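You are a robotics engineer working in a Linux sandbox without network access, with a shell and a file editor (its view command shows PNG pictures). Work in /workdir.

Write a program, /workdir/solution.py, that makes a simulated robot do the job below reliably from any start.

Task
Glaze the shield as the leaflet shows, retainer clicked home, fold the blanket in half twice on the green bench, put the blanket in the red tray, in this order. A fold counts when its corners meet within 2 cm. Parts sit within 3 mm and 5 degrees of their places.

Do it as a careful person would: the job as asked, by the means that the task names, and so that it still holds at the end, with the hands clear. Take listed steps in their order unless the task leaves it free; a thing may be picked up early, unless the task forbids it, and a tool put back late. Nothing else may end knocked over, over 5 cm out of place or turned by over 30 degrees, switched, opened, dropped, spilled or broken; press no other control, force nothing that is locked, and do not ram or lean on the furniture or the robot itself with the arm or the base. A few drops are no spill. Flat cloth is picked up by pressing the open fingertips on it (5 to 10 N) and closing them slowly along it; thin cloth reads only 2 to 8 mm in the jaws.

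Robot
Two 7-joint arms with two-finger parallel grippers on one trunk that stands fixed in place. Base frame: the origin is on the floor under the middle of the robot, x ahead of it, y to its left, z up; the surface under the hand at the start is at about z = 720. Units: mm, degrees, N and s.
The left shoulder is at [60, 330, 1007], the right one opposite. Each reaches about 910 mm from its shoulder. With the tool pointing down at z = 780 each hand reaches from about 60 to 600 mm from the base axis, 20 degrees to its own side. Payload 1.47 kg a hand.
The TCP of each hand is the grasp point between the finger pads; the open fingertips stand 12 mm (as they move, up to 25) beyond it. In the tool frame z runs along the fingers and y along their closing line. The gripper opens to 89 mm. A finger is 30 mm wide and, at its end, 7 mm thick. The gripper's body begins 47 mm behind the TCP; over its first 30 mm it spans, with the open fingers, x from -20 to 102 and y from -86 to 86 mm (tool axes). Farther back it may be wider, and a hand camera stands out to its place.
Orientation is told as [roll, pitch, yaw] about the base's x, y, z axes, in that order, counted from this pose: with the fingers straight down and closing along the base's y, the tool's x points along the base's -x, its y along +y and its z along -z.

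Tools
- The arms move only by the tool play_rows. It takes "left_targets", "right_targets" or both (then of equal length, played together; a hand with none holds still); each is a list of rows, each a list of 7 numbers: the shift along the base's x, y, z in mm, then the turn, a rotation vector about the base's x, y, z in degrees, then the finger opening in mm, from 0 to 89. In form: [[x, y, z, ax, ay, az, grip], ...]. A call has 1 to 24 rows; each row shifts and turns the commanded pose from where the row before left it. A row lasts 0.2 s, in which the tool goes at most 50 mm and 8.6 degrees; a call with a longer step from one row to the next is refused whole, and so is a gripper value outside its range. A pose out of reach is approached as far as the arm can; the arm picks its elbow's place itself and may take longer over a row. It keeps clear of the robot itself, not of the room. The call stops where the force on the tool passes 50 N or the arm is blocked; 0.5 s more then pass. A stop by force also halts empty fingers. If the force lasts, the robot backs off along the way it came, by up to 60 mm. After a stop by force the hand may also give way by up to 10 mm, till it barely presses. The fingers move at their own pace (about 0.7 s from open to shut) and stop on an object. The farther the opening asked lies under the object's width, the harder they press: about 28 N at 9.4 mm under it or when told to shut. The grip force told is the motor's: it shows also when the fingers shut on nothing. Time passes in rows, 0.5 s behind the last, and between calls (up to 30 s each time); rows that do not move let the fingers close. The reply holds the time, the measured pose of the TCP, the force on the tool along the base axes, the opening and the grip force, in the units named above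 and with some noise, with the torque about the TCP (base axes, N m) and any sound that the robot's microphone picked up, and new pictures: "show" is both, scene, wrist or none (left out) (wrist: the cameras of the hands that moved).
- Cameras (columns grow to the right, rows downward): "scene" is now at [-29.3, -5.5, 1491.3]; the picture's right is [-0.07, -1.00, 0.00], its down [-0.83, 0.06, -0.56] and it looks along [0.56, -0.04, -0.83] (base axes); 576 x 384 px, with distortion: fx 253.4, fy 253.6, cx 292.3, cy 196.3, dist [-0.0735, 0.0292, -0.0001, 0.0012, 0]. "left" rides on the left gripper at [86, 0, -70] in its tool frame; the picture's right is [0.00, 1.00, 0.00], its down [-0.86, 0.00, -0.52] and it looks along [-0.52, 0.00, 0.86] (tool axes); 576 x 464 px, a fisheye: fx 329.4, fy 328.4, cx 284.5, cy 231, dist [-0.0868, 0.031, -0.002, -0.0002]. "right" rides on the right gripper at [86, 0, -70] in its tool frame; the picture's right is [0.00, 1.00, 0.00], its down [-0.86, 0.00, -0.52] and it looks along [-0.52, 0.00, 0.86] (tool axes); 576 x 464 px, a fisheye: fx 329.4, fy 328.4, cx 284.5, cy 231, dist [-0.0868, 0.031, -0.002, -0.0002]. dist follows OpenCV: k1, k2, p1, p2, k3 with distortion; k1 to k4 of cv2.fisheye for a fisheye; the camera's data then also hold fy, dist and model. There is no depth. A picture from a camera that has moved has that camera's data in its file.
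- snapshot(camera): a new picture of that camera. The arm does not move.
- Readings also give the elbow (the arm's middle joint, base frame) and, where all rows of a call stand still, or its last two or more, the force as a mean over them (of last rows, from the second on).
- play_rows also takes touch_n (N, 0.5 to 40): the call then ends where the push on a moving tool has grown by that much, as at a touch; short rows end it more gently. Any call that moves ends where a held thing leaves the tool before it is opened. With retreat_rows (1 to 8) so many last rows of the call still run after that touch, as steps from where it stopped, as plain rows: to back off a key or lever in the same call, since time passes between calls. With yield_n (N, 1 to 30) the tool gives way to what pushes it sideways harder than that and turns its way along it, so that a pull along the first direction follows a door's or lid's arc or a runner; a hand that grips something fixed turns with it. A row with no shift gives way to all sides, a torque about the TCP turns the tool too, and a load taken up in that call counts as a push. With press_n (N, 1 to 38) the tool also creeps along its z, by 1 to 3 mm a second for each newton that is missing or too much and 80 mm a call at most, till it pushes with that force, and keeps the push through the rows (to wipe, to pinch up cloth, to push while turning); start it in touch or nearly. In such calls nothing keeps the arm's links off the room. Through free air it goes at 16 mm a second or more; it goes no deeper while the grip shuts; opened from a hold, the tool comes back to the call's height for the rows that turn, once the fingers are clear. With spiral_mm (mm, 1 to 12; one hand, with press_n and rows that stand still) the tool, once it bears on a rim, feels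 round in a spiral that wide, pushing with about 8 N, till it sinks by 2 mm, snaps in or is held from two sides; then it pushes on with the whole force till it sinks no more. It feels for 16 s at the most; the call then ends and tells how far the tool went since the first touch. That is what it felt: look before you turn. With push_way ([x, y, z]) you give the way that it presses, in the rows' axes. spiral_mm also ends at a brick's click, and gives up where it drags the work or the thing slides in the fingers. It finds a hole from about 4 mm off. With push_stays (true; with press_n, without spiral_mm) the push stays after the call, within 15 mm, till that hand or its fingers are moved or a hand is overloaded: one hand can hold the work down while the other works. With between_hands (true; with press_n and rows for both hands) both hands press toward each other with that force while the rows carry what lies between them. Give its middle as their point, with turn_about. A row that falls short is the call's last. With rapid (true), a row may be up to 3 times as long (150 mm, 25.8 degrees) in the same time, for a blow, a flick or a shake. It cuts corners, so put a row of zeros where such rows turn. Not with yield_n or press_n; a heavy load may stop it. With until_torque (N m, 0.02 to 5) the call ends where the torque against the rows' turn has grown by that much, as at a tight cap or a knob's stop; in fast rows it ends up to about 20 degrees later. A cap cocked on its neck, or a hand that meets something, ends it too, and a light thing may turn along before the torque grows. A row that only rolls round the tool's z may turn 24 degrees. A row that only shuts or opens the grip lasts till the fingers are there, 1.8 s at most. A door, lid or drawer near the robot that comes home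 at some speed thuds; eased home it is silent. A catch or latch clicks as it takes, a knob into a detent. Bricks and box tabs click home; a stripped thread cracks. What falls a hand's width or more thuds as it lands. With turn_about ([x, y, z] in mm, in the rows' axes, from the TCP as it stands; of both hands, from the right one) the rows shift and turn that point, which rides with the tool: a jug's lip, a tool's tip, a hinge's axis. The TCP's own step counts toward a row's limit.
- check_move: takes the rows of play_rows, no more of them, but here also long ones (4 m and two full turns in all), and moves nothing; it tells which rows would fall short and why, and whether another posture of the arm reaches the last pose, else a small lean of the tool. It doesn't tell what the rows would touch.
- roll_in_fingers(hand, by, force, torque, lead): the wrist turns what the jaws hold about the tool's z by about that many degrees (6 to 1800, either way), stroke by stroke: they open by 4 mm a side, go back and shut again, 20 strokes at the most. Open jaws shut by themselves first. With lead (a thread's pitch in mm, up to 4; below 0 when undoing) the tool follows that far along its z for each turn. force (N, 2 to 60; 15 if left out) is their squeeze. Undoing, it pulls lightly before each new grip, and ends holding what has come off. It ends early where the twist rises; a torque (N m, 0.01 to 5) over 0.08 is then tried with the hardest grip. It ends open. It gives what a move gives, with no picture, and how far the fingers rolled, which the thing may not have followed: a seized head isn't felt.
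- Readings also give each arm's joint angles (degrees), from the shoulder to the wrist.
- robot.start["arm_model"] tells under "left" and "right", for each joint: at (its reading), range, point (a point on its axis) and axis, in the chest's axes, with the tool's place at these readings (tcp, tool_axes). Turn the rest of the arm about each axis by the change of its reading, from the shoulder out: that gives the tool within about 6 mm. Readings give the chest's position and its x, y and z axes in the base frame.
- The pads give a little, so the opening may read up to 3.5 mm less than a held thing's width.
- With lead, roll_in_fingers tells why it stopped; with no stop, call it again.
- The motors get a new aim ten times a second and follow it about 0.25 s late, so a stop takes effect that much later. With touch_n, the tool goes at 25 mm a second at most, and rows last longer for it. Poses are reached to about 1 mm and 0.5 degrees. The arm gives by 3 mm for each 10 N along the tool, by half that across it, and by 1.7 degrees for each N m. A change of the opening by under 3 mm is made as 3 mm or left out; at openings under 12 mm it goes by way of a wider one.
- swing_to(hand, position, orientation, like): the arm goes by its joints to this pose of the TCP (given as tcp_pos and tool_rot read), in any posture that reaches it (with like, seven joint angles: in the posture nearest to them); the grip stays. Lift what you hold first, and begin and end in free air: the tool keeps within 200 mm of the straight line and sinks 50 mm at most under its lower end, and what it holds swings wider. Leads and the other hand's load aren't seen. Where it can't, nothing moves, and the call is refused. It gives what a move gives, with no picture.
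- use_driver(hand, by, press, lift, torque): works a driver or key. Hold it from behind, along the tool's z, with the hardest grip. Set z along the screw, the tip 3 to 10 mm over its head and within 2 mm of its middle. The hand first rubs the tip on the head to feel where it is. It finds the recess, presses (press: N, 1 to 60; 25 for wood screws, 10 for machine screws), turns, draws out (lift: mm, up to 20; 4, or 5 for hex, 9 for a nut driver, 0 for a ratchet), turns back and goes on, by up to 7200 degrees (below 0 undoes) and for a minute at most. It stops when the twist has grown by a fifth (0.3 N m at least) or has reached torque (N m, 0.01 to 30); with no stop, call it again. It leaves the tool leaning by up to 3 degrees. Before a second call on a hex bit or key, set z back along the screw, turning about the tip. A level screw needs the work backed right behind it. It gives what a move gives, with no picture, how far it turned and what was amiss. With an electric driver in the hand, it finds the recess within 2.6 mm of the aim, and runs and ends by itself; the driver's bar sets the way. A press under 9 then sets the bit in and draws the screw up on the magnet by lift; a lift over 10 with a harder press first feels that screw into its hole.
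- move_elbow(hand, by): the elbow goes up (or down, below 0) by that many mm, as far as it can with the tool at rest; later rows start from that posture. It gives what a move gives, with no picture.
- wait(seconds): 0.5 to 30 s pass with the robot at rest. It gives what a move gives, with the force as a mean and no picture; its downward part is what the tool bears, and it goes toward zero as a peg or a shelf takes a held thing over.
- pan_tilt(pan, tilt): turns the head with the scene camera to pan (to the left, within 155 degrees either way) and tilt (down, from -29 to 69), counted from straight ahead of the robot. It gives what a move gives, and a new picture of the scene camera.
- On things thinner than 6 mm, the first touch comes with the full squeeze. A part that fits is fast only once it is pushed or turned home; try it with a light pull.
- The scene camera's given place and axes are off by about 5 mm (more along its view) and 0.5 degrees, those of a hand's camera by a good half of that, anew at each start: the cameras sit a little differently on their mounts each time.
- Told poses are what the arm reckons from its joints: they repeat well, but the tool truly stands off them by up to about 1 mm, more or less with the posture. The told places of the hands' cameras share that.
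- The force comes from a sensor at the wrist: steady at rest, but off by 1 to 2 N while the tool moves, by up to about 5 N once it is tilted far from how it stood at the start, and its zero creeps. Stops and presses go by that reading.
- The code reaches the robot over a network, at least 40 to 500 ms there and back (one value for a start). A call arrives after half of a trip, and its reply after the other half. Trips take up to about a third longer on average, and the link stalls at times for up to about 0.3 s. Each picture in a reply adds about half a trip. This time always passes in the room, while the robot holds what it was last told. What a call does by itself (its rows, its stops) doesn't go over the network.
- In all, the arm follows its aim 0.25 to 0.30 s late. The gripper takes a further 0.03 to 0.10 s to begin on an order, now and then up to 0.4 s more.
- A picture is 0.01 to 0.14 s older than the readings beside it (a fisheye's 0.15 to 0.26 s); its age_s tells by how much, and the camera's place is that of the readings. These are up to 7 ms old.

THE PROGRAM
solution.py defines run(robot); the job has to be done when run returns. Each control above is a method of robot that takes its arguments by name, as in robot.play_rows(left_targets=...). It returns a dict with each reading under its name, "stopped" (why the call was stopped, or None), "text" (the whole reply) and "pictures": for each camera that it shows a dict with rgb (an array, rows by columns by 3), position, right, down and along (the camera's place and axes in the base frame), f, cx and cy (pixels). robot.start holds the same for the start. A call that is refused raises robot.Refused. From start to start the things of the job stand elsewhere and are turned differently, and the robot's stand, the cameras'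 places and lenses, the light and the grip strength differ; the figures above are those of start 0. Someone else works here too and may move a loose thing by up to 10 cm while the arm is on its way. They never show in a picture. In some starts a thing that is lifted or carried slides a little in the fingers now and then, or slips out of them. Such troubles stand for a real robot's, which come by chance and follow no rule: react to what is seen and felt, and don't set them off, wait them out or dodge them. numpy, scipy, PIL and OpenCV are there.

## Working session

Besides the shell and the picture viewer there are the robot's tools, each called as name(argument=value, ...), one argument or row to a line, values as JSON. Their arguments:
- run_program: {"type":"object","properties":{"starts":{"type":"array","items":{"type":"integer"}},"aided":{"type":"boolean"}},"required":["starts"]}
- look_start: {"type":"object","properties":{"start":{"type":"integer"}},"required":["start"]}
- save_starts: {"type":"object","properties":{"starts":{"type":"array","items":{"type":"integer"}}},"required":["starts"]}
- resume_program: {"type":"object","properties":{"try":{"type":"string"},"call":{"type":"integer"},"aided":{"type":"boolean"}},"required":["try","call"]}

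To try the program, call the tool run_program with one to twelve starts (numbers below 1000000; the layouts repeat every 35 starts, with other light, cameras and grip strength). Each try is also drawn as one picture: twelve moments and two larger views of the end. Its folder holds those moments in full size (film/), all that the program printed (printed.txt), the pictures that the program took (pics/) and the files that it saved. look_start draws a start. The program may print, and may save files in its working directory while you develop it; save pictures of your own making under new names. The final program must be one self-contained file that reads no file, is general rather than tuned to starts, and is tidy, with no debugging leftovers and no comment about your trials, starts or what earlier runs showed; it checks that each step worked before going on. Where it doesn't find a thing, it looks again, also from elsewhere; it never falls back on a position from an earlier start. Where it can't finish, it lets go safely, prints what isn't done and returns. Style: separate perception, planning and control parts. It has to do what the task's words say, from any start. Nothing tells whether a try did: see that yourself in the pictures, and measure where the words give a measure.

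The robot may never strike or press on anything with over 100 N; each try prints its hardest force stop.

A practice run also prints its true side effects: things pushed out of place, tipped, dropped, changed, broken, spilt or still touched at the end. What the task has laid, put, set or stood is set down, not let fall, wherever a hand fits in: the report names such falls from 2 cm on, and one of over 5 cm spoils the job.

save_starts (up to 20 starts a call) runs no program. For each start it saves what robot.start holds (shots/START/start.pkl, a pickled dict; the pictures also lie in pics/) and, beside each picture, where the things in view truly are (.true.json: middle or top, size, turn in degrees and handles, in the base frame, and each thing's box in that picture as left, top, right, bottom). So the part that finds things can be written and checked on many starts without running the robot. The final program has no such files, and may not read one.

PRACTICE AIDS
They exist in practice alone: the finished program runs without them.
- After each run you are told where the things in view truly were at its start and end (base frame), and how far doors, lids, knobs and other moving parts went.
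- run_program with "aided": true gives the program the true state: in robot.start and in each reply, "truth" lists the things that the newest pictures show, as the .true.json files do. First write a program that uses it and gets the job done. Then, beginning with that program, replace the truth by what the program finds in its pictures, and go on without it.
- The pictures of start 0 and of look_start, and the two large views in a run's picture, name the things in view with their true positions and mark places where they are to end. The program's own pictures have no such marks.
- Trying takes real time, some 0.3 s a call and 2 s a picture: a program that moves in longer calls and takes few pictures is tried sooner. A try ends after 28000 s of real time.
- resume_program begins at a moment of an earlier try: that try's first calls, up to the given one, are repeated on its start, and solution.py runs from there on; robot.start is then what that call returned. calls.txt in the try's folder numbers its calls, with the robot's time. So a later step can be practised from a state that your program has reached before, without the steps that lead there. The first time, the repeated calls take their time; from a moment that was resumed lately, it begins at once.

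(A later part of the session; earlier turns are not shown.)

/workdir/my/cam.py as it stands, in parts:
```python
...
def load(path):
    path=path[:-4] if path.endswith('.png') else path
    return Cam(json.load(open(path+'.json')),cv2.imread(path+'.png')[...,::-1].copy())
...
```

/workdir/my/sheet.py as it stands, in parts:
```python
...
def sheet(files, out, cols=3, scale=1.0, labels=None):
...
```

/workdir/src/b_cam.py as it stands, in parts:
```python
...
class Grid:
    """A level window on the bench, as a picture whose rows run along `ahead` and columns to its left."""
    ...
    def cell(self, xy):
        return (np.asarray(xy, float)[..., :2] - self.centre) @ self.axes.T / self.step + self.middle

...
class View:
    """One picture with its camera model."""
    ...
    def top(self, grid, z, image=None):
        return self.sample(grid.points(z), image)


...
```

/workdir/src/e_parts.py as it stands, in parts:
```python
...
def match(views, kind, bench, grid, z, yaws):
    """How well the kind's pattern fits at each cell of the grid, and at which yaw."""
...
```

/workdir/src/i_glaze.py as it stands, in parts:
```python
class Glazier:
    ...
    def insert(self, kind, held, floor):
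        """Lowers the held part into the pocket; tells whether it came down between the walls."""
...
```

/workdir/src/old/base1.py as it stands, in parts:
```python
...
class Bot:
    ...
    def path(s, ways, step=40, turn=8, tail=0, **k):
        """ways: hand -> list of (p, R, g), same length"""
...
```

```bash
cd /workdir; cat src/x_11.py | head -100; cat src/x_10.py src/x_gl.py; cat my/lg.sh; cat my/mock.py; cat my/sheet.py
```

```text
def truth_box(robot, H, name, near):
    H.robot.snapshot(camera='scene'); H.rest('left', show='wrist')
    t = min(robot.get(name), key=lambda t: np.linalg.norm(np.array(t['centre'][:2]) - near[:2]))
    return t
def try_grip(H, pose, opening=60, press=8, rate=6, to=38, deeper=6):
    back = -pose.axes[:, 2]
    H.go('left', pose.shifted(*(40 * back)), pose.shifted(*(8 * back)), grip=opening, step=30, rest=1)
    touched = H.go('left', pose.shifted(*(-deeper * back)), step=2.5, touch_n=3, rest=1)
    short = (H.pose('left').p - pose.p) @ back; tq = np.array(H.reply['left_ft_torque']) @ pose.axes
    H.set_grip({'left': to}, rate=rate, **({'press_n': press} if press else {}))
    w1, f, dz = H.width('left'), H.force('left'), (H.pose('left').p - pose.p) @ back
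    H.go('left', H.pose('left').shifted(dz=35), step=12)
    return 'touch %d short %.1f tq %s w1 %.1f F %s dz %.1f w2 %.1f' % (bool(touched), short, (tq * 100).round(0), w1, f, dz, H.width('left'))
def put(G, held, place, yaw):
    H = G.hands; pose = tool_for(held, place, turn([0, 0, yaw]), yaw)
    H.go('left', pose.with_z(790), pose.shifted(dz=14), step=35); H.go('left', pose.shifted(dz=-8), step=3, touch_n=3); H.set_grip({'left': 58}, rate=10); G.rise()
def slide(H, a, b, press=5):
    H.go('left', a.shifted(dz=30), a.shifted(dz=8), grip=24, step=30, rest=1); H.go('left', a.shifted(dz=-6), step=3, touch_n=3)
    H.go('left', b.with_z(H.pose('left').p[2]), step=12, twist=4, press_n=press); f = H.force('left')
    H.go('left', H.pose('left').shifted(dz=50)); return f
def lens_trials(robot, H, kind):
    G = Glazier(H); G.find_pocket(); G.calibrate_camera(); G.calibrate_fingers(); S = robot.shield()
    clear_retainer(robot, H)
    part = stand = G.find_part(kind, None, False); held = G.pick(part, 0); spot = at(S + (-270, -210), 721.3); put(G, held, spot, 180)
    V = [dict(), dict(press=15), dict(press=4, opening=55), dict(press=0, opening=55), dict(press=25, to=44, rate=3, opening=56), dict(lean=15), dict(lean=15, press=15), dict(press=15, to=0, rate=100), dict(press=15, shift=50)]
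    for k in range(40 if os.getcwd()[:4] != "/tmp" else 8):
        if time.time() - T0 > 1750: return
        part = G.find_part(kind, spot, False); t = min(robot.get(kind + ' lens'), key=lambda t: np.linalg.norm(np.array(t['centre']) - part.centre))
        note('LIES', t['centre'], t['yaw'], t['tilt'])
        if k % 10 == 2 or np.linalg.norm((part.centre - spot)[:2]) > 40:
            y = workable_yaw('left', part.centre, part.yaw, 180)
            f = slide(H, Pose(part.centre + (0, 0, 25), y), Pose(spot + (15, 0, 0) if k % 10 != 2 else spot + (0, -30, 0), 180 if k % 10 != 2 else 200)); note('SLID', f); continue
        v = dict(V[(k - k // 10 - (k % 10 > 2)) % len(V)]); name = str(v)
        flat = Box.level(at(part.centre, G.rim_z - 24 + part.size[2] / 2), part.yaw, part.size); pose = grasp_pose('left', flat, v.pop('shift', 0))
        lean = v.pop('lean', 0)
        if lean: pose = reaching('left', at(part.centre, G.rim_z - 24 + 2) + at(towards(pose.yaw) * 14, 0), pose.yaw, towards(pose.yaw) * lean, opening=50)
        r = try_grip(H, pose, **v); note('FLAT', name, r)
        if 43 < H.width('left') < 54:
            H.go('left', H.pose('left').shifted(dz=-30), step=15); H.go('left', H.pose('left').shifted(dz=-20), step=3, touch_n=3)
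        H.set_grip({'left': 60}, rate=10); G.rise()
def rolled_trials(robot, H):
    G = Glazier(H); G.find_pocket(); G.calibrate_camera(); G.calibrate_fingers(); S = robot.shield()
    part = stand = G.find_part('cover', None, False); held = G.pick(part, 0); R = np.random.default_rng(START)
    V = [(0, 1.0), (54, 0.0), (0, 0.6), (-54, 0.0), (50, 1.0), (0, 0.0)]; n = 0
    for k in range(40 if os.getcwd()[:4] != "/tmp" else 8):
        if G.holding():
            off = R.uniform(18, 45) * (1 if stand.centre[1] < S[1] else -1); y = 180 + R.uniform(-12, 12)
            spot = stand.centre + (R.uniform(-12, 12), off, 0); pose = tool_for(held, spot, turn([0, 0, y]), y)
            H.go('left', pose.with_z(790), pose.shifted(dz=10), step=35); H.set_grip({'left': 60}); G.rise(); note('DROP', off)
        if time.time() - T0 > 1750: return
        part = G.find_part('cover', spot, False); shift, follow = V[n % len(V)]; n += 1
        pose = grasp_pose('left', part, shift, follow); held = in_tool(pose, part)
        note('ROLLED', (shift, follow), np.degrees(np.arcsin(part.axes[2, :2])), try_grip(H, pose, opening=58, deeper=0))
        if not G.holding(): H.set_grip({'left': 60}, rate=10); G.rise()
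class F2(DevFolder):
    V = [(70, 16, 45, 7, 4), (70, 32, 45, 7, 0), (70, 16, 45, 7, 0), (70, 20, 70, 10, 3), (70, 10, 45, 14, 4), (70, 32, 45, 16, 0)]
    def second(s, outline):
        hands, patch = s.hands, outline.patch; r = hands.robot
        axis = patch.axis * np.sign(patch.axis[1]); back = -across(axis); s.park('left')
        for k in range(5):
            along, depth, opening, press, scoop = v = s.V[(START + k) % len(s.V)]
            ends = {hand: Grip(patch.centre + SIDE[hand] * axis * patch.size[0] / 2 + back * (along - patch.size[1] / 2), -SIDE[hand] * axis, False) for hand in HANDS}
            yaw = pinch_yaw('right', ends['right'], -180)
            grip = s.look_at('right', ends['right'].xy, yaw).grip_near(ends['right'], 35)
            if grip is None: note('no grip'); return False
            ok = s.close_on('right', reaching('right', at(grip.xy + depth * axis, BENCH_Z), yaw, scoop * axis, opening=opening), opening, press)
            if not ok: note('FOLD2', v, 'miss'); continue
            hands.go('right', hands.pose('right').shifted(*(25 * axis), 45), rest=2, show='both'); c = r.corners(); up = np.sort(c[np.argsort(c[:, 1])[:2], 2])
            note('FOLD2', v, hands.width('right'), up, r.n)
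            if hands.width('right') > 4.2 or up[0] > 735 or k == 4: break
            hands.go('right', reaching('right', at(grip.xy + 30 * axis, BENCH_Z + 12), yaw), step=25); s.let_go('right')
        end = s.look_at('left', ends['left'].xy, 180).grip_near(ends['left'], 40) or ends['left']
        s.park('left'); inside = 30
        goal, radius = end.xy - inside * axis, BLANKET / 2 - inside
        way = ((1.0, 0.85), (0.35, 0.55), (0.05, 0.3))
        hands.go('right', *(reaching('right', at(goal - axis * radius * b, BENCH_Z + radius * up), yaw) for b, up in way), reaching('right', at(goal, BENCH_Z + 13), yaw), step=25)
        note('goal2', end.xy, goal); s.spy('placed'); s.let_go('right'); return True
def experiment(robot):
    H = begin(robot)
    if START in (100, 101): return lens_trials(robot, H, 'cover' if START == 100 else 'filter')
    if START > 101: return rolled_trials(robot, H)
    clear_retainer(robot, H); F = F2(H); F.LIMIT = 1700; F.CLOSING = START % 2; F.find_layout()
    o = F.first_fold()
    F.second(o)
    o = F.survey()
    if is_folded(o, BLANKET / 2, 60) and time.time() - T0 < 2300:
        F.stow(o, *[(18, 60, 7, 0), (14, 60, 10, 5), (30, 45, 7, 0)][START % 3]); F.look_at('right', F.layout.tray, -90, 250); F.spy('end')
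run = guarded(experiment)

class Dropper(Glazier):
    plan = {}
    def deliver(s, kind, held, floor, stand):
        if kind in s.plan:
            off, dz, yaw = s.plan.pop(kind); H = s.hands; y = s.pocket_yaw()
            H.go('left', Pose(at(s.pocket.centre[:2] + off, s.CARRY_Z), y + yaw), Pose(at(s.pocket.centre[:2] + off, 720 + dz + 22), y + yaw), step=35)
            H.set_grip({'left': 62}); s.rise(); note('FORCED', kind)
            return H.pose('left').p
        return Glazier.deliver(s, kind, held, floor, stand)
def experiment(robot):
    H = begin(robot); v = START % 100
    if START >= 100:
        G = Dropper(H)
        G.plan = {3: {'cover': ((-120, -170), 20, 20)}, 4: {'filter': ((-10, 15), 40, 25)}, 5: {'cover': ((-30, 0), 45, 8)}}.get(v, {})
        return glazing(robot, H, G)
    clear_retainer(robot, H); F = DevFolder(H); F.LIMIT = 1000; F.find_layout()
    o = F.first_fold()
    F.second_fold(o)
    o = F.survey(); F.spy('end', o)
    if is_folded(o, BLANKET / 2):
        F.stow(o); o = F.survey(); F.spy('end', o)
run = guarded(experiment)

def parts(robot): return [(u['name'][:6], u['centre'], u['yaw'], u['tilt']) for n in ('cover lens', 'filter lens', 'lens retainer', 'hand shield') for u in robot.get(n)]
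def experiment(robot):
    H = Hands(robot); note('S', robot.shield())
    H.swing('right', Pose([380, -400, 1100], -90)); H.swing('left', Pose([480, 330, 1100], 180))
    G = Glazier(H)
    try: G.glaze()
    finally:
        G.look_at(G.pocket.centre, 100, 90); note('END', parts(robot), H.reply['time_s'])
run = guarded(experiment)
#!/bin/bash
# lg.sh run starts...
r=$1; shift
for s in "$@"; do echo == $s; cut -c1-230 /workdir/runs/${r}_start$s/log.txt | grep -v "^  \|CRASH\|^S \|^layout\|^together None" | sed 's/np.float64//g; s/array//g; s/stopped in row//; s/the force on the tool changed by.*\[/[/; s/ 743.1\] \[0. 0.\]/]/; s/^\(stretched [0-9]*\).*/\1/; s/## survey call \([0-9]*\) t [0-9.]* w \([0-9]*\) \[\[.*\]\]/\n#\1 w\2/; s/^together *[0-9]* ([a-z ]*):/T/' | tr '\n' ';' | sed 's/;;/\n/g; s/;##/\n##/g'; echo; done
"""crude mock robot for catching python errors: python3 mock.py [start]"""
import sys, os, numpy as np, cv2, json, importlib.util, pickle
from scipy.spatial.transform import Rotation as Ro
START=int(sys.argv[1]) if len(sys.argv)>1 else 0
d='/tmp/mock_start%d'%START; os.system('rm -rf %s; mkdir -p %s'%(d,d)); os.chdir(d)
sp=importlib.util.spec_from_file_location('s','/workdir/solution.py'); m=importlib.util.module_from_spec(sp); sp.loader.exec_module(m)
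st=pickle.load(open('/workdir/shots/0/start.pkl','rb'))
S=np.array([[656,315],[756,465],[756,265]][START%3],float)
class Refused(Exception): pass
def rect(c,yaw,l,w,z): return m.Box.level(m.at(c,z),yaw,(l,w,0)).point(np.array([[1,1,0],[-1,1,0],[-1,-1,0],[1,-1,0]])*[l/2,w/2,0])
class R:
    Refused=Refused
    def __init__(s):
        s.log=[]; s.t=0; s.P={h:m.Pose(st[h+'_tcp_pos'],0) for h in m.HANDS}; s.g={h:89. for h in m.HANDS}; s.w=dict(s.g); s.held={}
        B=lambda k,o,z,y:[k,m.Box.level(m.at(S+o,z),y,m.PART_SIZE[k])]
        s.parts=[B('cover',(-271,-95),733,5),B('cover',(-271,75),733,-7),B('filter',(-271,-10),733.5,0),B('retainer',(-230,-200),726.5,40)]
        x0=S[0]-361; yc=S[1]-355; s.o=np.array([x0,yc])
        s.shapes=[np.array(p,float)+s.o for p in ([(170,-90),(260,-130),(400,-60),(330,110),(200,80)],[(380,-200),(130,0),(380,210)],[(25,-180),(385,-180),(385,180),(25,180)])]
        s.cloth=s.shapes.pop(0); s.two=False; s.stage=0
        s.start=s.reply(['left','right','scene'])
    def pic(s,c):
        d={k:v for k,v in st['pictures'][c].items()}
        if c!='scene':
            A=s.P[c].axes; d['position']=s.P[c].p+A@[86,0,-70]; d['right']=A@[0,1,0]; d['down']=A@[-.856,0,-.517]; d['along']=A@[-.517,0,.856]
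        v=m.View(d); im=np.zeros(v.rgb.shape,np.uint8); im[:]=(120,105,88)
        def poly(P,col,a=1):
            Q=np.concatenate([np.linspace(p,q,30) for p,q in zip(P,np.roll(P,-1,0))]); uv=v.project(Q)
            o=im.copy(); cv2.fillPoly(o,[np.round(np.clip(uv,-2000,2000)*16).astype(np.int32)],col,cv2.LINE_AA,4); im[:]=im*(1-a)+o*a
        poly(rect(S+(-11,-335),0,700,1200,720),(85,97,71)); poly(rect(S,0,380,230,722),(100,55,42)); poly(rect(S,0,362,205,745),(45,43,40))
        poly(rect(S+(-99,0),90,115,57,744),(115,108,95)); poly(rect(S+(-99,0),90,109,51,744),(95,50,38))
        poly(rect(S+(-271,-10),0,70,200,726),(150,105,65)); poly(rect(S+(-96,-725),0,270,270,724),(140,45,32)); poly(rect(S+(-96,-725),0,270,270,755),(140,45,32))
        poly(np.array([[S[0]+70,S[1]-781,720],[S[0]+70,S[1]-361,720],[S[0]+150,S[1]-361,985],[S[0]+150,S[1]-781,985]]),(200,195,180))
        cl=s.cloth
        if s.two and min(s.P[h].p[2] for h in m.HANDS)>1000:
            a,b=s.P['left'].p,s.P['right'].p; poly(np.array([a,b,b-[0,0,340],a-[0,0,340]]),(160,95,47))
        else:
            if s.two and s.stage>=2: cl=np.array([(35,-180),(250,-180),(250,180),(35,180)])+s.o
            poly(np.c_[cl,np.full(len(cl),722.)],(160,95,47))
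        for k,b in sorted(s.parts,key=lambda p:p[1].centre[2]):
            q=np.array([[1,1,1],[-1,1,1],[-1,-1,1],[1,-1,1]])*b.size/2
            if k=='retainer':
                for z in np.linspace(-1,1,6):
                    for c_,hs in (((0,21.5),(54,3.5)),((0,-21.5),(54,3.5)),((50.5,0),(3.5,25)),((-50.5,0),(3.5,25))): poly(b.point(np.array([[1,1,0],[-1,1,0],[-1,-1,0],[1,-1,0]])*[*hs,0]+[*c_,6.5*z]),(200,160,55))
            else: poly(b.point(q),(28,55,32) if k=='filter' else (115,130,135),1 if k=='filter' else .6)
        d['rgb']=im; return d
    def reply(s,cams=(),stopped=None):
        r=dict(time_s=s.t,stopped=stopped,text='',heard='snap' if s.t>60 else None,pictures={c:s.pic(c) for c in cams},sound='click')
        for h in m.HANDS:
            P=s.P[h]; r[h+'_tcp_pos']=P.p.round(1).tolist(); r[h+'_tool_rot']=Ro.from_matrix(P.axes@m.TOOL_DOWN).as_euler('xyz',degrees=True).round(1).tolist()
            q7=m.SIDE[h]*(P.yaw-m.middle_yaw(h,P.p))
            if abs(q7)>176 and s.t>0: print('q7',h,round(q7),s.t)
            if not m.within_reach(h,P.shifted(*(-12*m.unit(P.p-m.shoulder(h))))): print('reach',h,P.p,s.t)
            r[h+'_joint angles']=[0]*6+[q7]; r[h+'_force']=[0,0,0]; r[h+'_ft_torque']=[0,0,0]; r[h+'_grip_width']=s.w[h]; r[h+'_gripper_force']=0
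        r['truth']=[dict(name=k+' lens',centre=b.centre.tolist(),yaw=0,tilt=0) for k,b in s.parts]+[dict(name='lens retainer',centre=s.parts[3][1].centre.tolist(),yaw=40,tilt=0),dict(name='blanket tray',top=[S[0]-96,S[1]-725,724]),dict(name='blanket',own_corners=[[0,0,0]]*4,lies_open=0,top_z=0,centre=[*s.cloth.mean(0),0])]
        return r
    def play_rows(s,left_targets=None,right_targets=None,show=None,rapid=False,touch_n=None,press_n=None,**k):
        T={h:t for h,t in (('left',left_targets),('right',right_targets)) if t is not None}; stop=None
        assert len({len(t) for t in T.values()})==1
        for h,rows in T.items():
            assert 1<=len(rows)<=24,len(rows)
            for r in rows:
                assert np.linalg.norm(r[:3])<=(150 if rapid else 50) and np.linalg.norm(r[3:6])<=(25.8 if rapid else 8.6) and 0<=r[6]<=89,r
                P=s.P[h]; s.P[h]=P=m.Pose.of(P.p+r[:3],m.turn(r[3:6])@P.axes,P.yaw); tip=P.p+P.axes[:,2]*m.tip_reach(s.w[h])
                if h in s.held and s.held[h]!='cloth': s.held[h][0][1]=m.in_room(P,s.held[h][1])
                if r[6]<s.g[h] and h not in s.held and tip[2]<760:
                    for p in s.parts:
                        if r[6]<50 and s.g[h]>=50 and np.linalg.norm(p[1].centre-tip)<10: s.held[h]=(p,m.in_tool(P,p[1]))
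                    if r[6]<3: s.held[h]='cloth'; s.two=len(s.held)==2
                if r[6]>s.g[h] and h in s.held and r[6]>(50 if s.held[h]!='cloth' else 5):
                    if s.held.pop(h)=='cloth' and (s.two or s.stage>=3):
                        s.stage+=1; s.two=False
                        if s.shapes: s.cloth=s.shapes.pop(0)
                        elif s.stage in (3,4): s.cloth=np.array([(35,-180),(213,-180),(213,180),(35,180)])+s.o
                        elif s.stage==5: s.cloth=np.array([(35,0),(213,0),(213,178),(35,178)])+s.o
                        else: s.cloth=rect(S+(-96,-725),0,178,178,0)[:,:2]
                s.g[h]=r[6]; s.w[h]=r[6] if h not in s.held else 3.2 if s.held[h]=='cloth' else 50
                if tip[2]<722 and (touch_n or press_n): s.P[h]=P.shifted(dz=722-tip[2]); stop='touch' if touch_n else None
                elif tip[2]<718: print('ram',h,tip,s.t)
                if touch_n and h in s.held and s.held[h]!='cloth':
                    b=s.held[h][0][1]; fl=max([733]+[p[1].centre[2]+p[1].size[2]/2 for p in s.parts if p is not s.held[h][0] and np.linalg.norm((p[1].centre-b.centre)[:2])<9]); gap=b.centre[2]-b.size[2]/2-fl
                    if gap<0: s.P[h]=P.shifted(dz=-gap); s.held[h][0][1]=m.in_room(s.P[h],s.held[h][1]); stop='touch'
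                if touch_n and h not in s.held and np.linalg.norm(tip[:2]-S-(-99,0))<9:
                    fl=max([733]+[p[1].centre[2]+p[1].size[2]/2 for p in s.parts if np.linalg.norm((p[1].centre-tip)[:2])<9])
                    if tip[2]<fl and s.w[h]<45: s.P[h]=P.shifted(dz=fl-tip[2]); stop='touch'
                if stop: break
            s.log.append((s.t,h,s.P[h]))
        s.t+=.2*len(rows)+.7
        return s.reply(list(T) if show=='wrist' else ['scene'] if show=='scene' else list(T)+['scene'] if show=='both' else [],stop)
    def swing_to(s,hand,position,orientation,like=None):
        s.P[hand]=m.Pose.of(position,Ro.from_euler('xyz',orientation,degrees=True).as_matrix()@m.TOOL_DOWN,m.middle_yaw(hand,position)+m.SIDE[hand]*like[6]); s.t+=3; return s.reply()
    def snapshot(s,camera): return dict(pictures={camera:s.pic(camera)},text='taken')
    def pan_tilt(s,pan,tilt): return s.reply(['scene'])
r=R(); m.run(r); pickle.dump([(t,h,p.p,p.axes,p.yaw) for t,h,p in r.log],open('poses.pkl','wb')); print('time',r.t); os.system('cut -c1-220 log.txt | tail -%s'%(sys.argv[2] if len(sys.argv)>2 else 40))
import cv2, numpy as np, sys
def sheet(files, out, cols=3, scale=1.0, labels=None):
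    ims=[cv2.imread(f) if isinstance(f,str) else f for f in files]
    ims=[cv2.resize(i,None,fx=scale,fy=scale,interpolation=cv2.INTER_AREA if scale<1 else cv2.INTER_CUBIC) for i in ims]
    h=max(i.shape[0] for i in ims); w=max(i.shape[1] for i in ims)
    rows=(len(ims)+cols-1)//cols
    S=np.zeros((rows*h,cols*w,3),np.uint8)
    for k,i in enumerate(ims):
        r,c=divmod(k,cols)
        i=i.copy()
        if labels: cv2.putText(i,str(labels[k]),(5,20),0,0.6,(0,255,255),2)
        S[r*h:r*h+i.shape[0],c*w:c*w+i.shape[1]]=i
    cv2.imwrite(out,S)
if __name__=='__main__':
    out=sys.argv[1]; cols=int(sys.argv[2]); sc=float(sys.argv[3]); fs=sys.argv[4:]
    sheet(fs,out,cols,sc,[f.split('/')[-1][:-4] for f in fs])
```

View /workdir/start0/pics/000_scene.png

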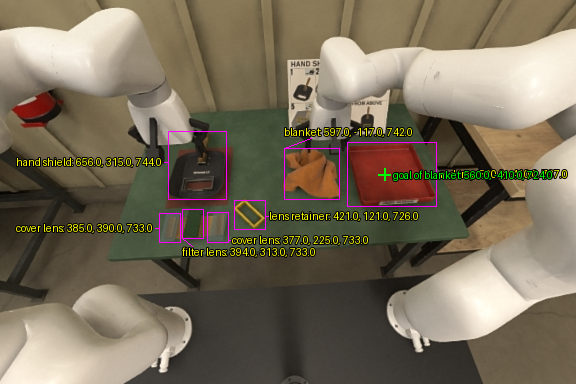

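```bash
cd /workdir; ls runs | tr '\n' ' '; for d in runs/011_start*; do echo $d $(ls $d/o 2>/dev/null | tr '\n' ' '); done; nproc; free -g | head -2
```

```text
003_start3 004_start0 005_start0 005_start2 005_start3 005_start8 006_start0 006_start2 006_start22 006_start27 006_start3 006_start4 006_start8 007_start0 007_start1 007_start10 007_start2 007_start3 007_start4 007_start5 007_start6 007_start8 007_start9 008_start0 008_start1 008_start2 008_start3 008_start4 008_start5 009_start10 009_start11 009_start2 009_start5 009_start6 009_start7 009_start8 009_start9 010_start0 010_start1 010_start100 010_start101 010_start103 010_start104 010_start105 010_start2 010_start3 010_start4 010_start6 010_start8 011_start1 011_start10 011_start100 011_start101 011_start102 011_start103 011_start2 011_start3 011_start4 011_start6 011_start8 011_start9 012_start13 012_start18 012_start8 012_start9 runs/011_start1 012.png 031.png 042.png 085.png 096.png 108.png
runs/011_start10 012.png 030.png 041.png 052.png 078.png 090.png 101.png
runs/011_start100
runs/011_start101
runs/011_start102
runs/011_start103
runs/011_start2 012.png 031.png 042.png 053.png 079.png 105.png 116.png
runs/011_start3 012.png 030.png 049.png 060.png 072.png
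runs/011_start4 012.png 030.png 042.png 053.png 065.png 077.png 089.png 101.png 120.png
runs/011_start6 013.png 032.png 043.png 070.png 082.png 093.png 105.png 117.png 141.png 160.png
runs/011_start8 013.png 031.png 049.png 060.png 086.png 098.png 109.png
runs/011_start9 013.png 031.png 042.png 053.png 079.png 091.png 102.png
2
               total        used        free      shared  buff/cache   available
Mem:               3           0           3           0           0           3
```

```bash
cd /workdir; cat > my/osheet.py <<'E'
import sys,glob,cv2,numpy as np
sys.path.insert(0,'/workdir/my'); from sheet import sheet
run=sys.argv[1]; sc=float(sys.argv[2]); cols=int(sys.argv[3]); fs=[]; lb=[]
for s in sys.argv[4:]:
    s,_,sl=s.partition('@'); f=sorted(glob.glob('/workdir/runs/%s_start%s/o/*.png'%(run,s)))
    f=eval('f[%s]'%sl) if sl else f[1:]
    fs+=f; lb+=['%s:%s'%(s,x.split('/')[-1][:-4]) for x in f]
ims=[cv2.imread(f) for f in fs]; ims=[cv2.resize(i,(int(480*sc),int(i.shape[0]*480*sc/i.shape[1])),interpolation=cv2.INTER_AREA) for i in ims]
sheet(ims,'/workdir/my/a.png',cols,1.0,lb)
E
python3 my/osheet.py 011 0.55 7 1 2 4 6 8 9
```

```text
(no output)
```

View /workdir/my/a.png

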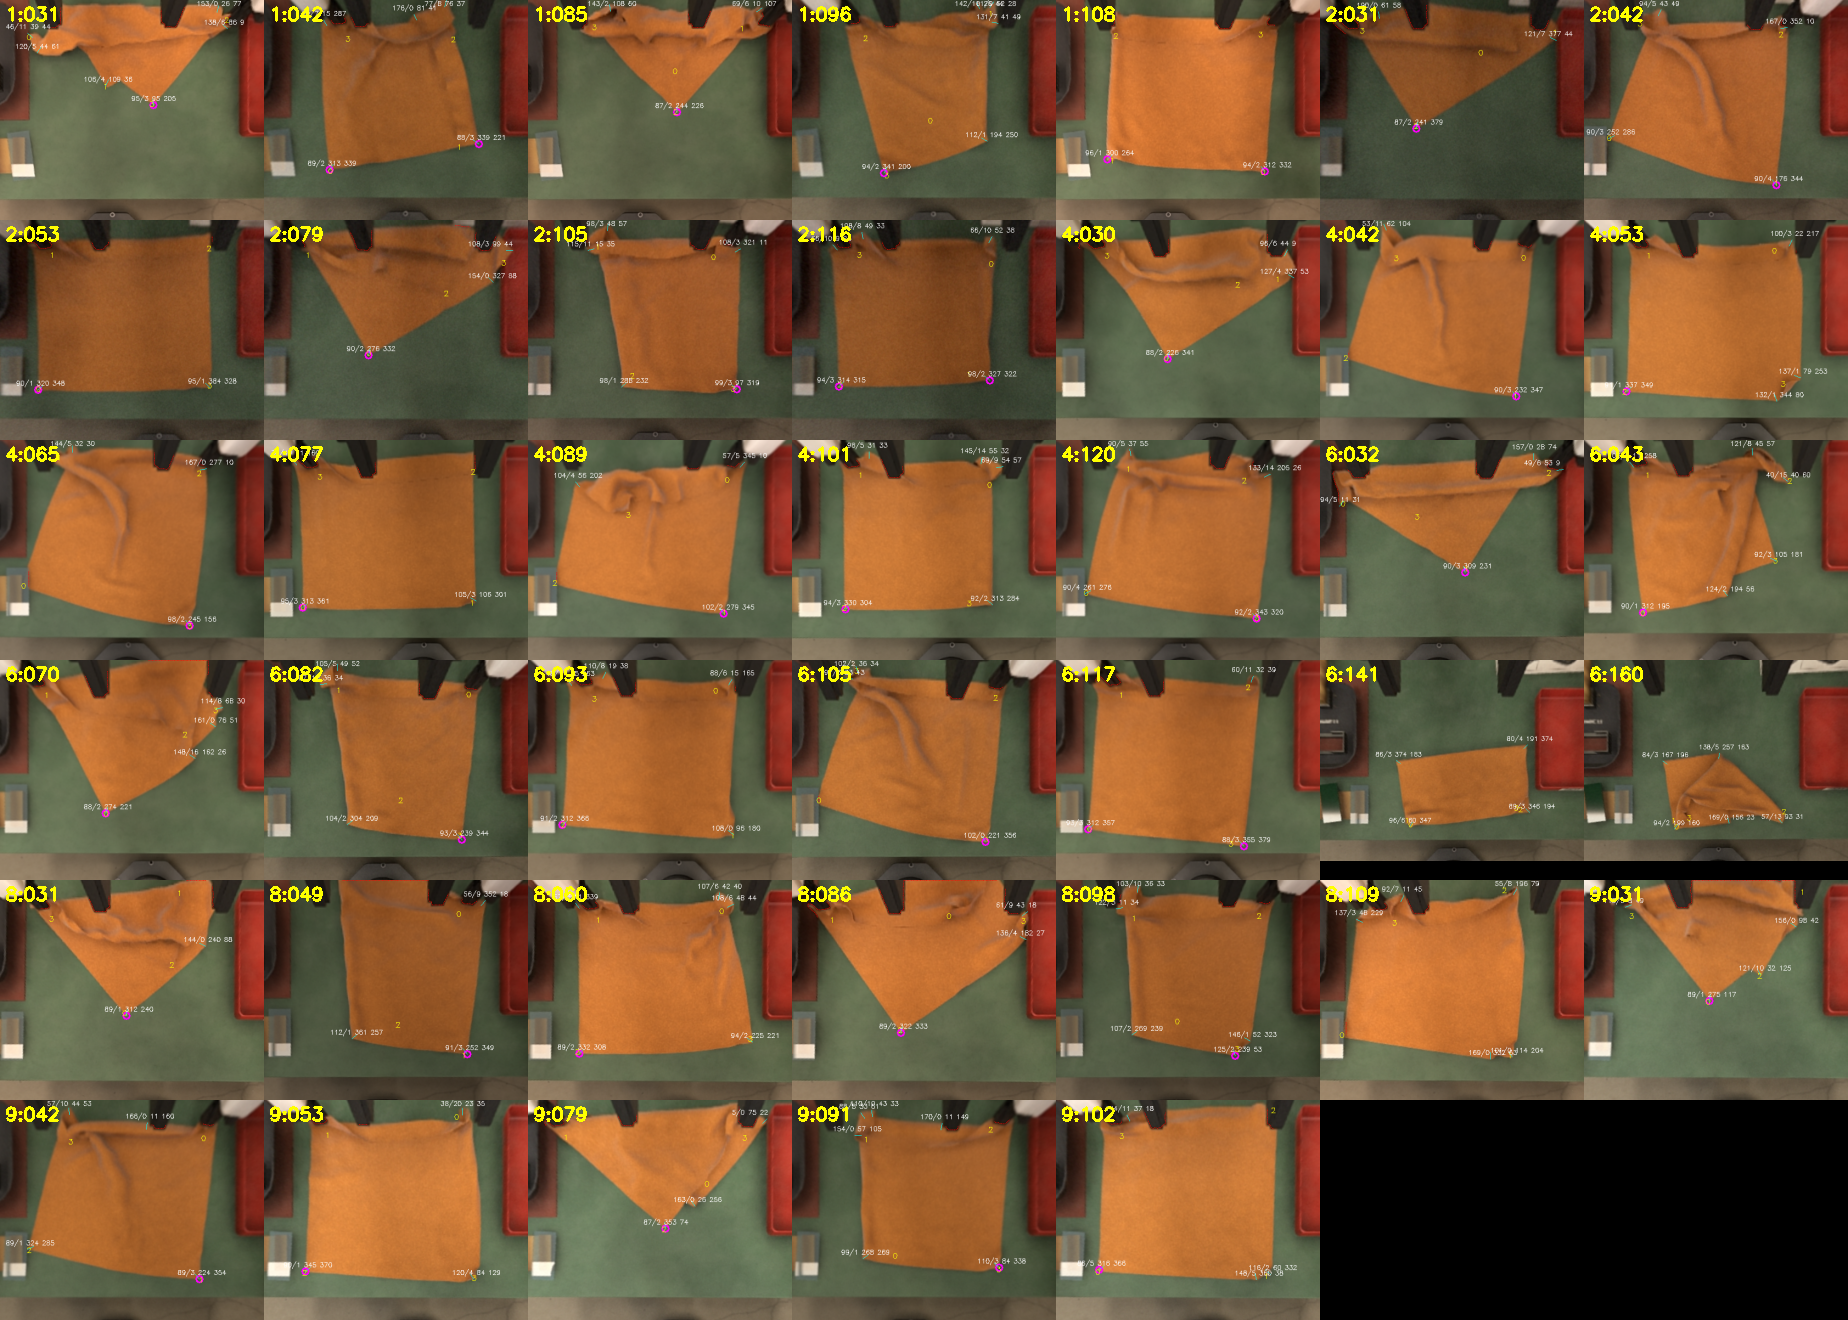

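```bash
cd /workdir; cat > my/t6.py <<'E'
import sys,json,cv2,numpy as np,glob
sys.path.insert(0,'/workdir/my'); from sheet import sheet
src=''.join(open('/workdir/src/%s.py'%n).read() for n in 'a_head b_cam'.split()); exec(src)
ims=[];lb=[]
for s,n in ((4,53),(4,77),(4,101),(6,93),(8,109),(9,53),(9,102),(2,53)):
    f=sorted(glob.glob('/workdir/runs/011_start%d/v/%03d_*.json'%(s,n)))[0]; d=json.load(open(f)); d['rgb']=cv2.imread(f[:-4]+'png')[...,::-1]
    v=View(d); c=np.array([t for t in d['truth'] if t['name']=='blanket'][0]['own_corners'])
    k=np.argmin(c[:,0]+c[:,1]); g=Grid(c[k,:2]+(15,15),70,0.45); im=v.top(g,722)
    im=np.clip((im-im.mean())*1.0+im.mean(),0,255); im=np.clip(im*230/im.max(),0,255).astype(np.uint8)[::-1,::-1,::-1].copy(); p=g.cell(c[k]); cv2.circle(im,(int(im.shape[1]-1-p[1]),int(im.shape[0]-1-p[0])),3,(255,0,255),1)
    ims.append(im); lb.append('%d:%d k%d z%.0f'%(s,n,k,c[k,2])); print(s,n,c.round().tolist())
sheet(ims,'/workdir/my/a.png',4,1.0,lb)
E
python3 my/t6.py; my/lg.sh 011 4 9 | cut -c1-420
```

```text
4 53 [[665.0, -75.0, 741.0], [654.0, 212.0, 741.0], [344.0, 267.0, 721.0], [361.0, -94.0, 750.0]]
4 77 [[354.0, 271.0, 721.0], [363.0, -115.0, 736.0], [662.0, -117.0, 722.0], [651.0, 232.0, 742.0]]
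4 101 [[632.0, -91.0, 741.0], [655.0, 203.0, 743.0], [352.0, 241.0, 721.0], [362.0, -45.0, 722.0]]
6 93 [[655.0, -113.0, 744.0], [325.0, -152.0, 736.0], [350.0, 235.0, 722.0], [637.0, 163.0, 739.0]]
8 109 [[484.0, 253.0, 721.0], [438.0, -130.0, 742.0], [814.0, -117.0, 725.0], [740.0, 133.0, 755.0]]
9 53 [[798.0, -125.0, 739.0], [757.0, 169.0, 743.0], [443.0, 221.0, 721.0], [431.0, -165.0, 740.0]]
9 102 [[445.0, 218.0, 721.0], [436.0, -165.0, 742.0], [813.0, -182.0, 721.0], [755.0, 164.0, 742.0]]
2 53 [[400.0, 274.0, 721.0], [704.0, 242.0, 741.0], [719.0, -115.0, 723.0], [407.0, -116.0, 723.0]]
== 4
;#12 w47 [130, 207, 218, 162, 179, 289] [284.8 253.2] 0.75;pinch left [437.1  86.7] 2.50;pinch right [511.1 -69.3] 2.50;T [2.5, 2.5];stretched 384
#30 w357 [311, 91, 305, 269, 233, 392] [402.2 342.7] 0.56;pinch right [449.7 101.7] 2.20;T [2.5, 2.2];stretched 303
#42 w603 [314, 396, 254, 289, 464, 414] [393.6 359.1] 0.87;pinch left [358.  -67.2] 2.50;T [2.5, 1.4];stretched 319
#53 w759 [287, 314, 361, 304, 469, 423] [404.7 368.5] 0.91;pinch right [365.8 244.6] 2.20;T [2.5, 1.4];stretched 304
#65 w902 [303, 321, 348, 388, 475, 485] [392.7 392.5] 0.87;pinch left [337.1 -53.4] 2.50;T [2.5, 1.4];stretched 362
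#77 w1044 [386, 299, 349, 299, 495, 450] [419.9 357.4] 0.90;pinch right [376.7 252.4] 2.20;T [2.5, 2.2];stretched 291
#89 w1217 [302, 391, 229, 238, 458, 311] [396.9 355.4] 0.83;pinch left [363.5 -66.3] 2.50;T [2.5, 2.2];stretched 305
#101 w1429 [294, 305, 286, 273, 434, 383] [371.5 361.8] 0.85;pinch right [373.3 222.4] 0.00;pinch right [369.2 228.3] 2.20;T [2.5, 2.2];stretched 293
#120 w1672 [298, 265, 313, 392, 441, 447] [398.6 371.5] 0.88;pinch left [353.5 -77.8] 2.50;T [2.5, 2.2];stretched 350;<run_path>.Trouble: time

== 9
;#13 w47 [139, 230, 194, 120, 200, 252] [263.8 247. ] 0.72;pinch left [557.4  63.2] 2.40;pinch right [ 674.  -105.9 ] 2.40;T [2.4, 2.4];stretched 401
#31 w409 [329, 215, 322, 261, 131, 392] [393.1 283.5] 0.59;pinch right [590.9  25.4] 1.60;T [2.4, 1.6];stretched 318
#42 w616 [323, 396, 264, 302, 471, 432] [396.8 365.1] 0.88;pinch left [ 449.5 -123.6 ] 2.40;T [2.4, 1.6];stretched 322
#53 w791 [296, 318, 386, 369, 495, 466] [398.8 396.8] 0.87;pinch right [470.  196.6] 44.80;pinch right [467.8 191.1] 44.80;pinch right [482.2 186.5] 44.80;pinch right [ 474.8 -147.3 ] 2.40;stretched 440
#79 w1109 [338, 307, 277, 135, 142, 407] [395.9 342.7] 0.54;pinch right [574.1   3.5] 1.60;T [2.4, 1.6];stretched 322
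#91 w1336 [273, 284, 318, 238, 359, 423] [360.4 353.5] 0.86;pinch left [ 472.2 -134.7 ] 2.40;T [2.4, 1.6];stretched 314
#102 w1535 [383, 377, 350, 314, 543, 458] [404.2 404. ] 0.90;pinch right [465.6 193.7] 44.80;pinch right [467.3 190.2] 44.80;pinch right [469.9 187.1] 44.80;pinch right [ 570.4 -119.8 ] 2.00;T [2.4, 2.0];stretched 426;<run_path>.Trouble: time
```

View /workdir/my/a.png

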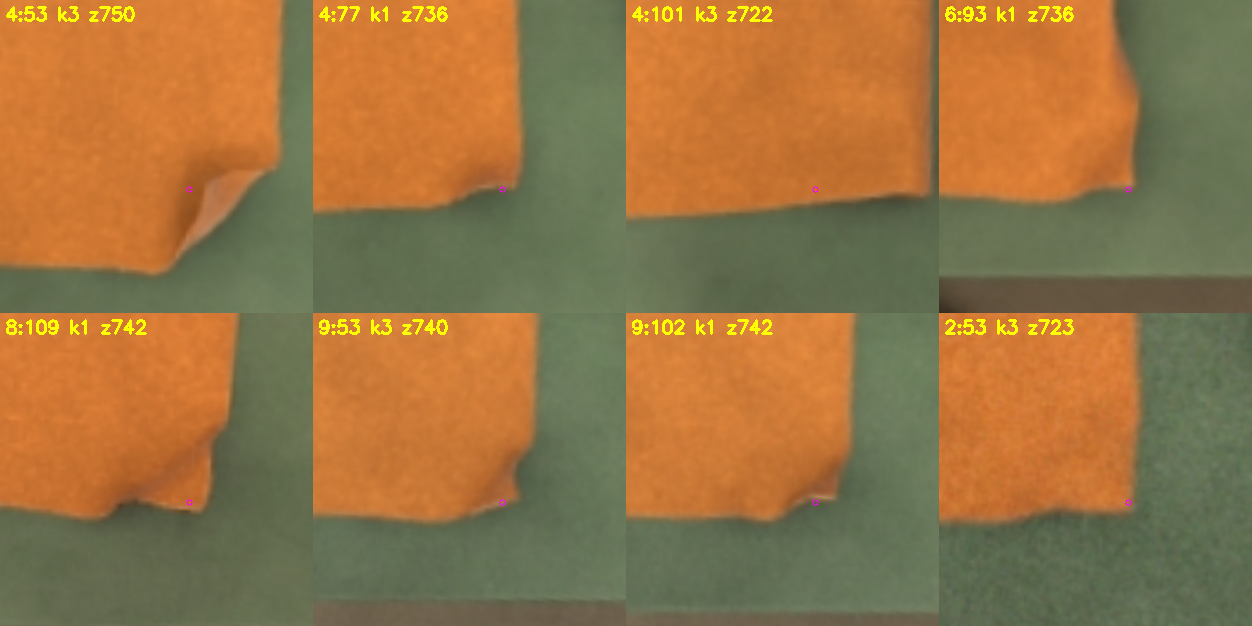

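```bash
cd /workdir; cat > my/t7.py <<'E'
import re,sys,numpy as np
for s,a,b,k in ((4,50,66,3),(4,74,90,1),(6,90,118,1),(9,50,70,3),(9,99,120,1),(8,106,120,1)):
    L=open('/workdir/runs/011_start%d/calls.log'%s).read().split('\n#'); out=[]
    for e in L:
        m=re.match(r'#?(\d+) .*t=([\d.]+)',e); c=re.search(r'cloth (\[\[.*?\]\])',e)
        if m and c and a<=int(m[1])<=b: p=eval(c[1])[k]; out.append('%s t%s %s'%(m[1],m[2],p))
    print(s,k,' | '.join(out))
E
python3 my/t7.py; python3 - <<'E'
import json,glob
d=json.load(open(sorted(glob.glob('/workdir/runs/011_start6/v/141_*.json'))[0])); print([t for t in d['truth'] if t['name']=='blanket'])
E
cat runs/011_start6/printed.txt | tail -20
```

```text
4 3 50 t114.0 [361, -94, 750] | 51 t115.5 [361, -94, 750] | 53 t119.8 [361, -94, 750] | 57 t129.6 [352, -80, 750] | 58 t130.6 [351, -79, 750] | 59 t134.2 [426, -95, 748] | 60 t135.6 [460, -92, 748] | 61 t140.8 [311, -73, 721] | 62 t142.2 [311, -73, 721] | 63 t143.4 [311, -73, 721]
4 1 74 t168.4 [363, -115, 736] | 75 t169.8 [363, -115, 736] | 76 t172.0 [363, -115, 736] | 79 t177.8 [363, -115, 736] | 80 t179.4 [363, -115, 736] | 81 t182.1 [349, -97, 736] | 82 t183.1 [348, -96, 736] | 83 t186.6 [438, -117, 759] | 84 t188.0 [430, -115, 758] | 85 t193.1 [337, -87, 721] | 86 t194.5 [337, -87, 721] | 87 t195.8 [343, -88, 721] | 88 t198.1 [342, -88, 721]
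6 1 90 t208.8 [325, -152, 736] | 91 t210.2 [325, -152, 736] | 96 t219.7 [325, -152, 736] | 97 t222.1 [317, -135, 738] | 98 t223.2 [317, -135, 737] | 99 t226.6 [444, -143, 748] | 100 t228.1 [447, -139, 749] | 101 t233.4 [317, -129, 721] | 102 t234.8 [317, -129, 721] | 103 t236.0 [317, -129, 721] | 104 t238.3 [317, -129, 721] | 105 t239.8 [317, -129, 721] | 108 t246.1 [317, -129, 720] | 109 t257.3 [335, -118, 720] | 110 t258.3 [338, -113, 734] | 111 t261.7 [399, 162, 1098] | 112 t263.0 [399, 167, 1097] | 113 t268.2 [645, 166, 740] | 114 t269.6 [645, 167, 740] | 115 t270.9 [645, 167, 740] | 117 t275.7 [645, 166, 740] | 118 t277.3 [663, 166, 723]
9 3 50 t143.9 [430, -165, 740] | 51 t146.4 [431, -165, 740] | 55 t155.1 [431, -165, 740] | 57 t157.5 [431, -165, 740] | 58 t158.6 [431, -165, 740] | 61 t162.9 [431, -165, 740] | 62 t164.0 [431, -165, 740] | 63 t166.1 [431, -165, 740] | 66 t171.2 [431, -165, 740] | 67 t177.0 [456, -173, 740] | 68 t180.1 [456, -173, 740] | 69 t182.4 [456, -173, 740] | 70 t184.8 [456, -175, 734]
9 1 99 t274.9 [436, -165, 742] | 100 t277.4 [436, -165, 742] | 101 t279.0 [436, -165, 742] | 115 t299.1 [436, -165, 742] | 116 t304.8 [463, -90, 742] | 117 t307.1 [463, -90, 742] | 120 t313.7 [464, -90, 742]
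8 1 106 t234.2 [438, -130, 742] | 107 t235.6 [438, -130, 742] | 108 t236.8 [438, -130, 742] | 109 t239.9 [438, -130, 742] | 110 t241.8 [438, -130, 742] | 111 t247.3 [579, -107, 747] | 112 t249.3 [578, -107, 745] | 114 t252.9 [579, -107, 746] | 115 t254.5 [580, -107, 746] | 116 t261.3 [587, -117, 741] | 117 t262.9 [592, -114, 744] | 118 t265.6 [467, -141, 985] | 119 t268.4 [486, -157, 980] | 120 t273.5 [700, -186, 730]
[{'name': 'blanket', 'centre': [438.0, -37.0, 724.0], 'corners': [[320.0, 133.0, 721.0], [364.0, -212.0, 721.0], [549.0, -196.0, 736.0], [509.0, 167.0, 721.0]], 'top_z': 748.0, 'own_corners': [[320.0, 133.0, 721.0], [331.0, 144.0, 721.0], [363.0, -183.0, 723.0], [367.0, -171.0, 723.0]], 'lies_open': 0.45}]
```

```bash
cd /workdir; cat > my/t8.py <<'E'
import sys,json,cv2,numpy as np,glob
sys.path.insert(0,'/workdir/my'); from sheet import sheet
src=''.join(open('/workdir/src/%s.py'%n).read() for n in 'a_head b_cam'.split()); exec(src)
fs=sorted(glob.glob('/workdir/runs/010_start100/v/*_left.json'))[:8] or sorted(glob.glob('/workdir/runs/011_start100/v/*_left.json'))[:8]
fs=sorted(glob.glob('/workdir/runs/011_start100/v/*_left.json'))[:6]
ims=[];lb=[]
for f in (fs[0],fs[2],fs[4]):
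    d=json.load(open(f)); d['rgb']=cv2.imread(f[:-4]+'png')[...,::-1]; v=View(d)
    t=[t for t in d['truth'] if t['name']=='hand shield'][0]; print(t, v.origin)
    c=np.array(t['centre'][:2])+(-98,0)
    for z in (730,763):
        g=Grid(c+(-10,0),(230,150),1.0); im=v.top(g,z); im=(255*np.clip(im/200,0,1)**0.6).astype(np.uint8)[::-1,::-1,::-1].copy()
        for k in range(-200,201,50):
            p=g.cell(c+(k,0)); cv2.line(im,(0,int(460-p[0])),(12,int(460-p[0])),(0,255,255)); cv2.putText(im,str(k),(14,int(464-p[0])),0,.35,(0,255,255))
            p=g.cell(c+(0,k)); cv2.line(im,(int(300-p[1]),448),(int(300-p[1]),460),(0,255,255))
        ims.append(im); lb.append(str(z))
sheet(ims,'/workdir/my/a.png',6,1.0,lb)
E
python3 my/t8.py
```

```text
{'name': 'hand shield', 'centre': [756.0, 465.0, 744.0], 'size': [205.0, 362.0, 42.0], 'yaw': -90.0, 'tilt': 0, 'foot_top_z': [723.0, 765.0]} [ 700.6  330.3 1169.8]
{'name': 'hand shield', 'centre': [756.0, 465.0, 744.0], 'size': [205.0, 362.0, 42.0], 'yaw': -90.0, 'tilt': 0, 'foot_top_z': [723.0, 765.0]} [596.4 381.3 919.8]
{'name': 'hand shield', 'centre': [756.0, 465.0, 744.0], 'size': [205.0, 362.0, 42.0], 'yaw': -90.0, 'tilt': 0, 'foot_top_z': [723.0, 765.0]} [654.5 531.1 890.7]
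```

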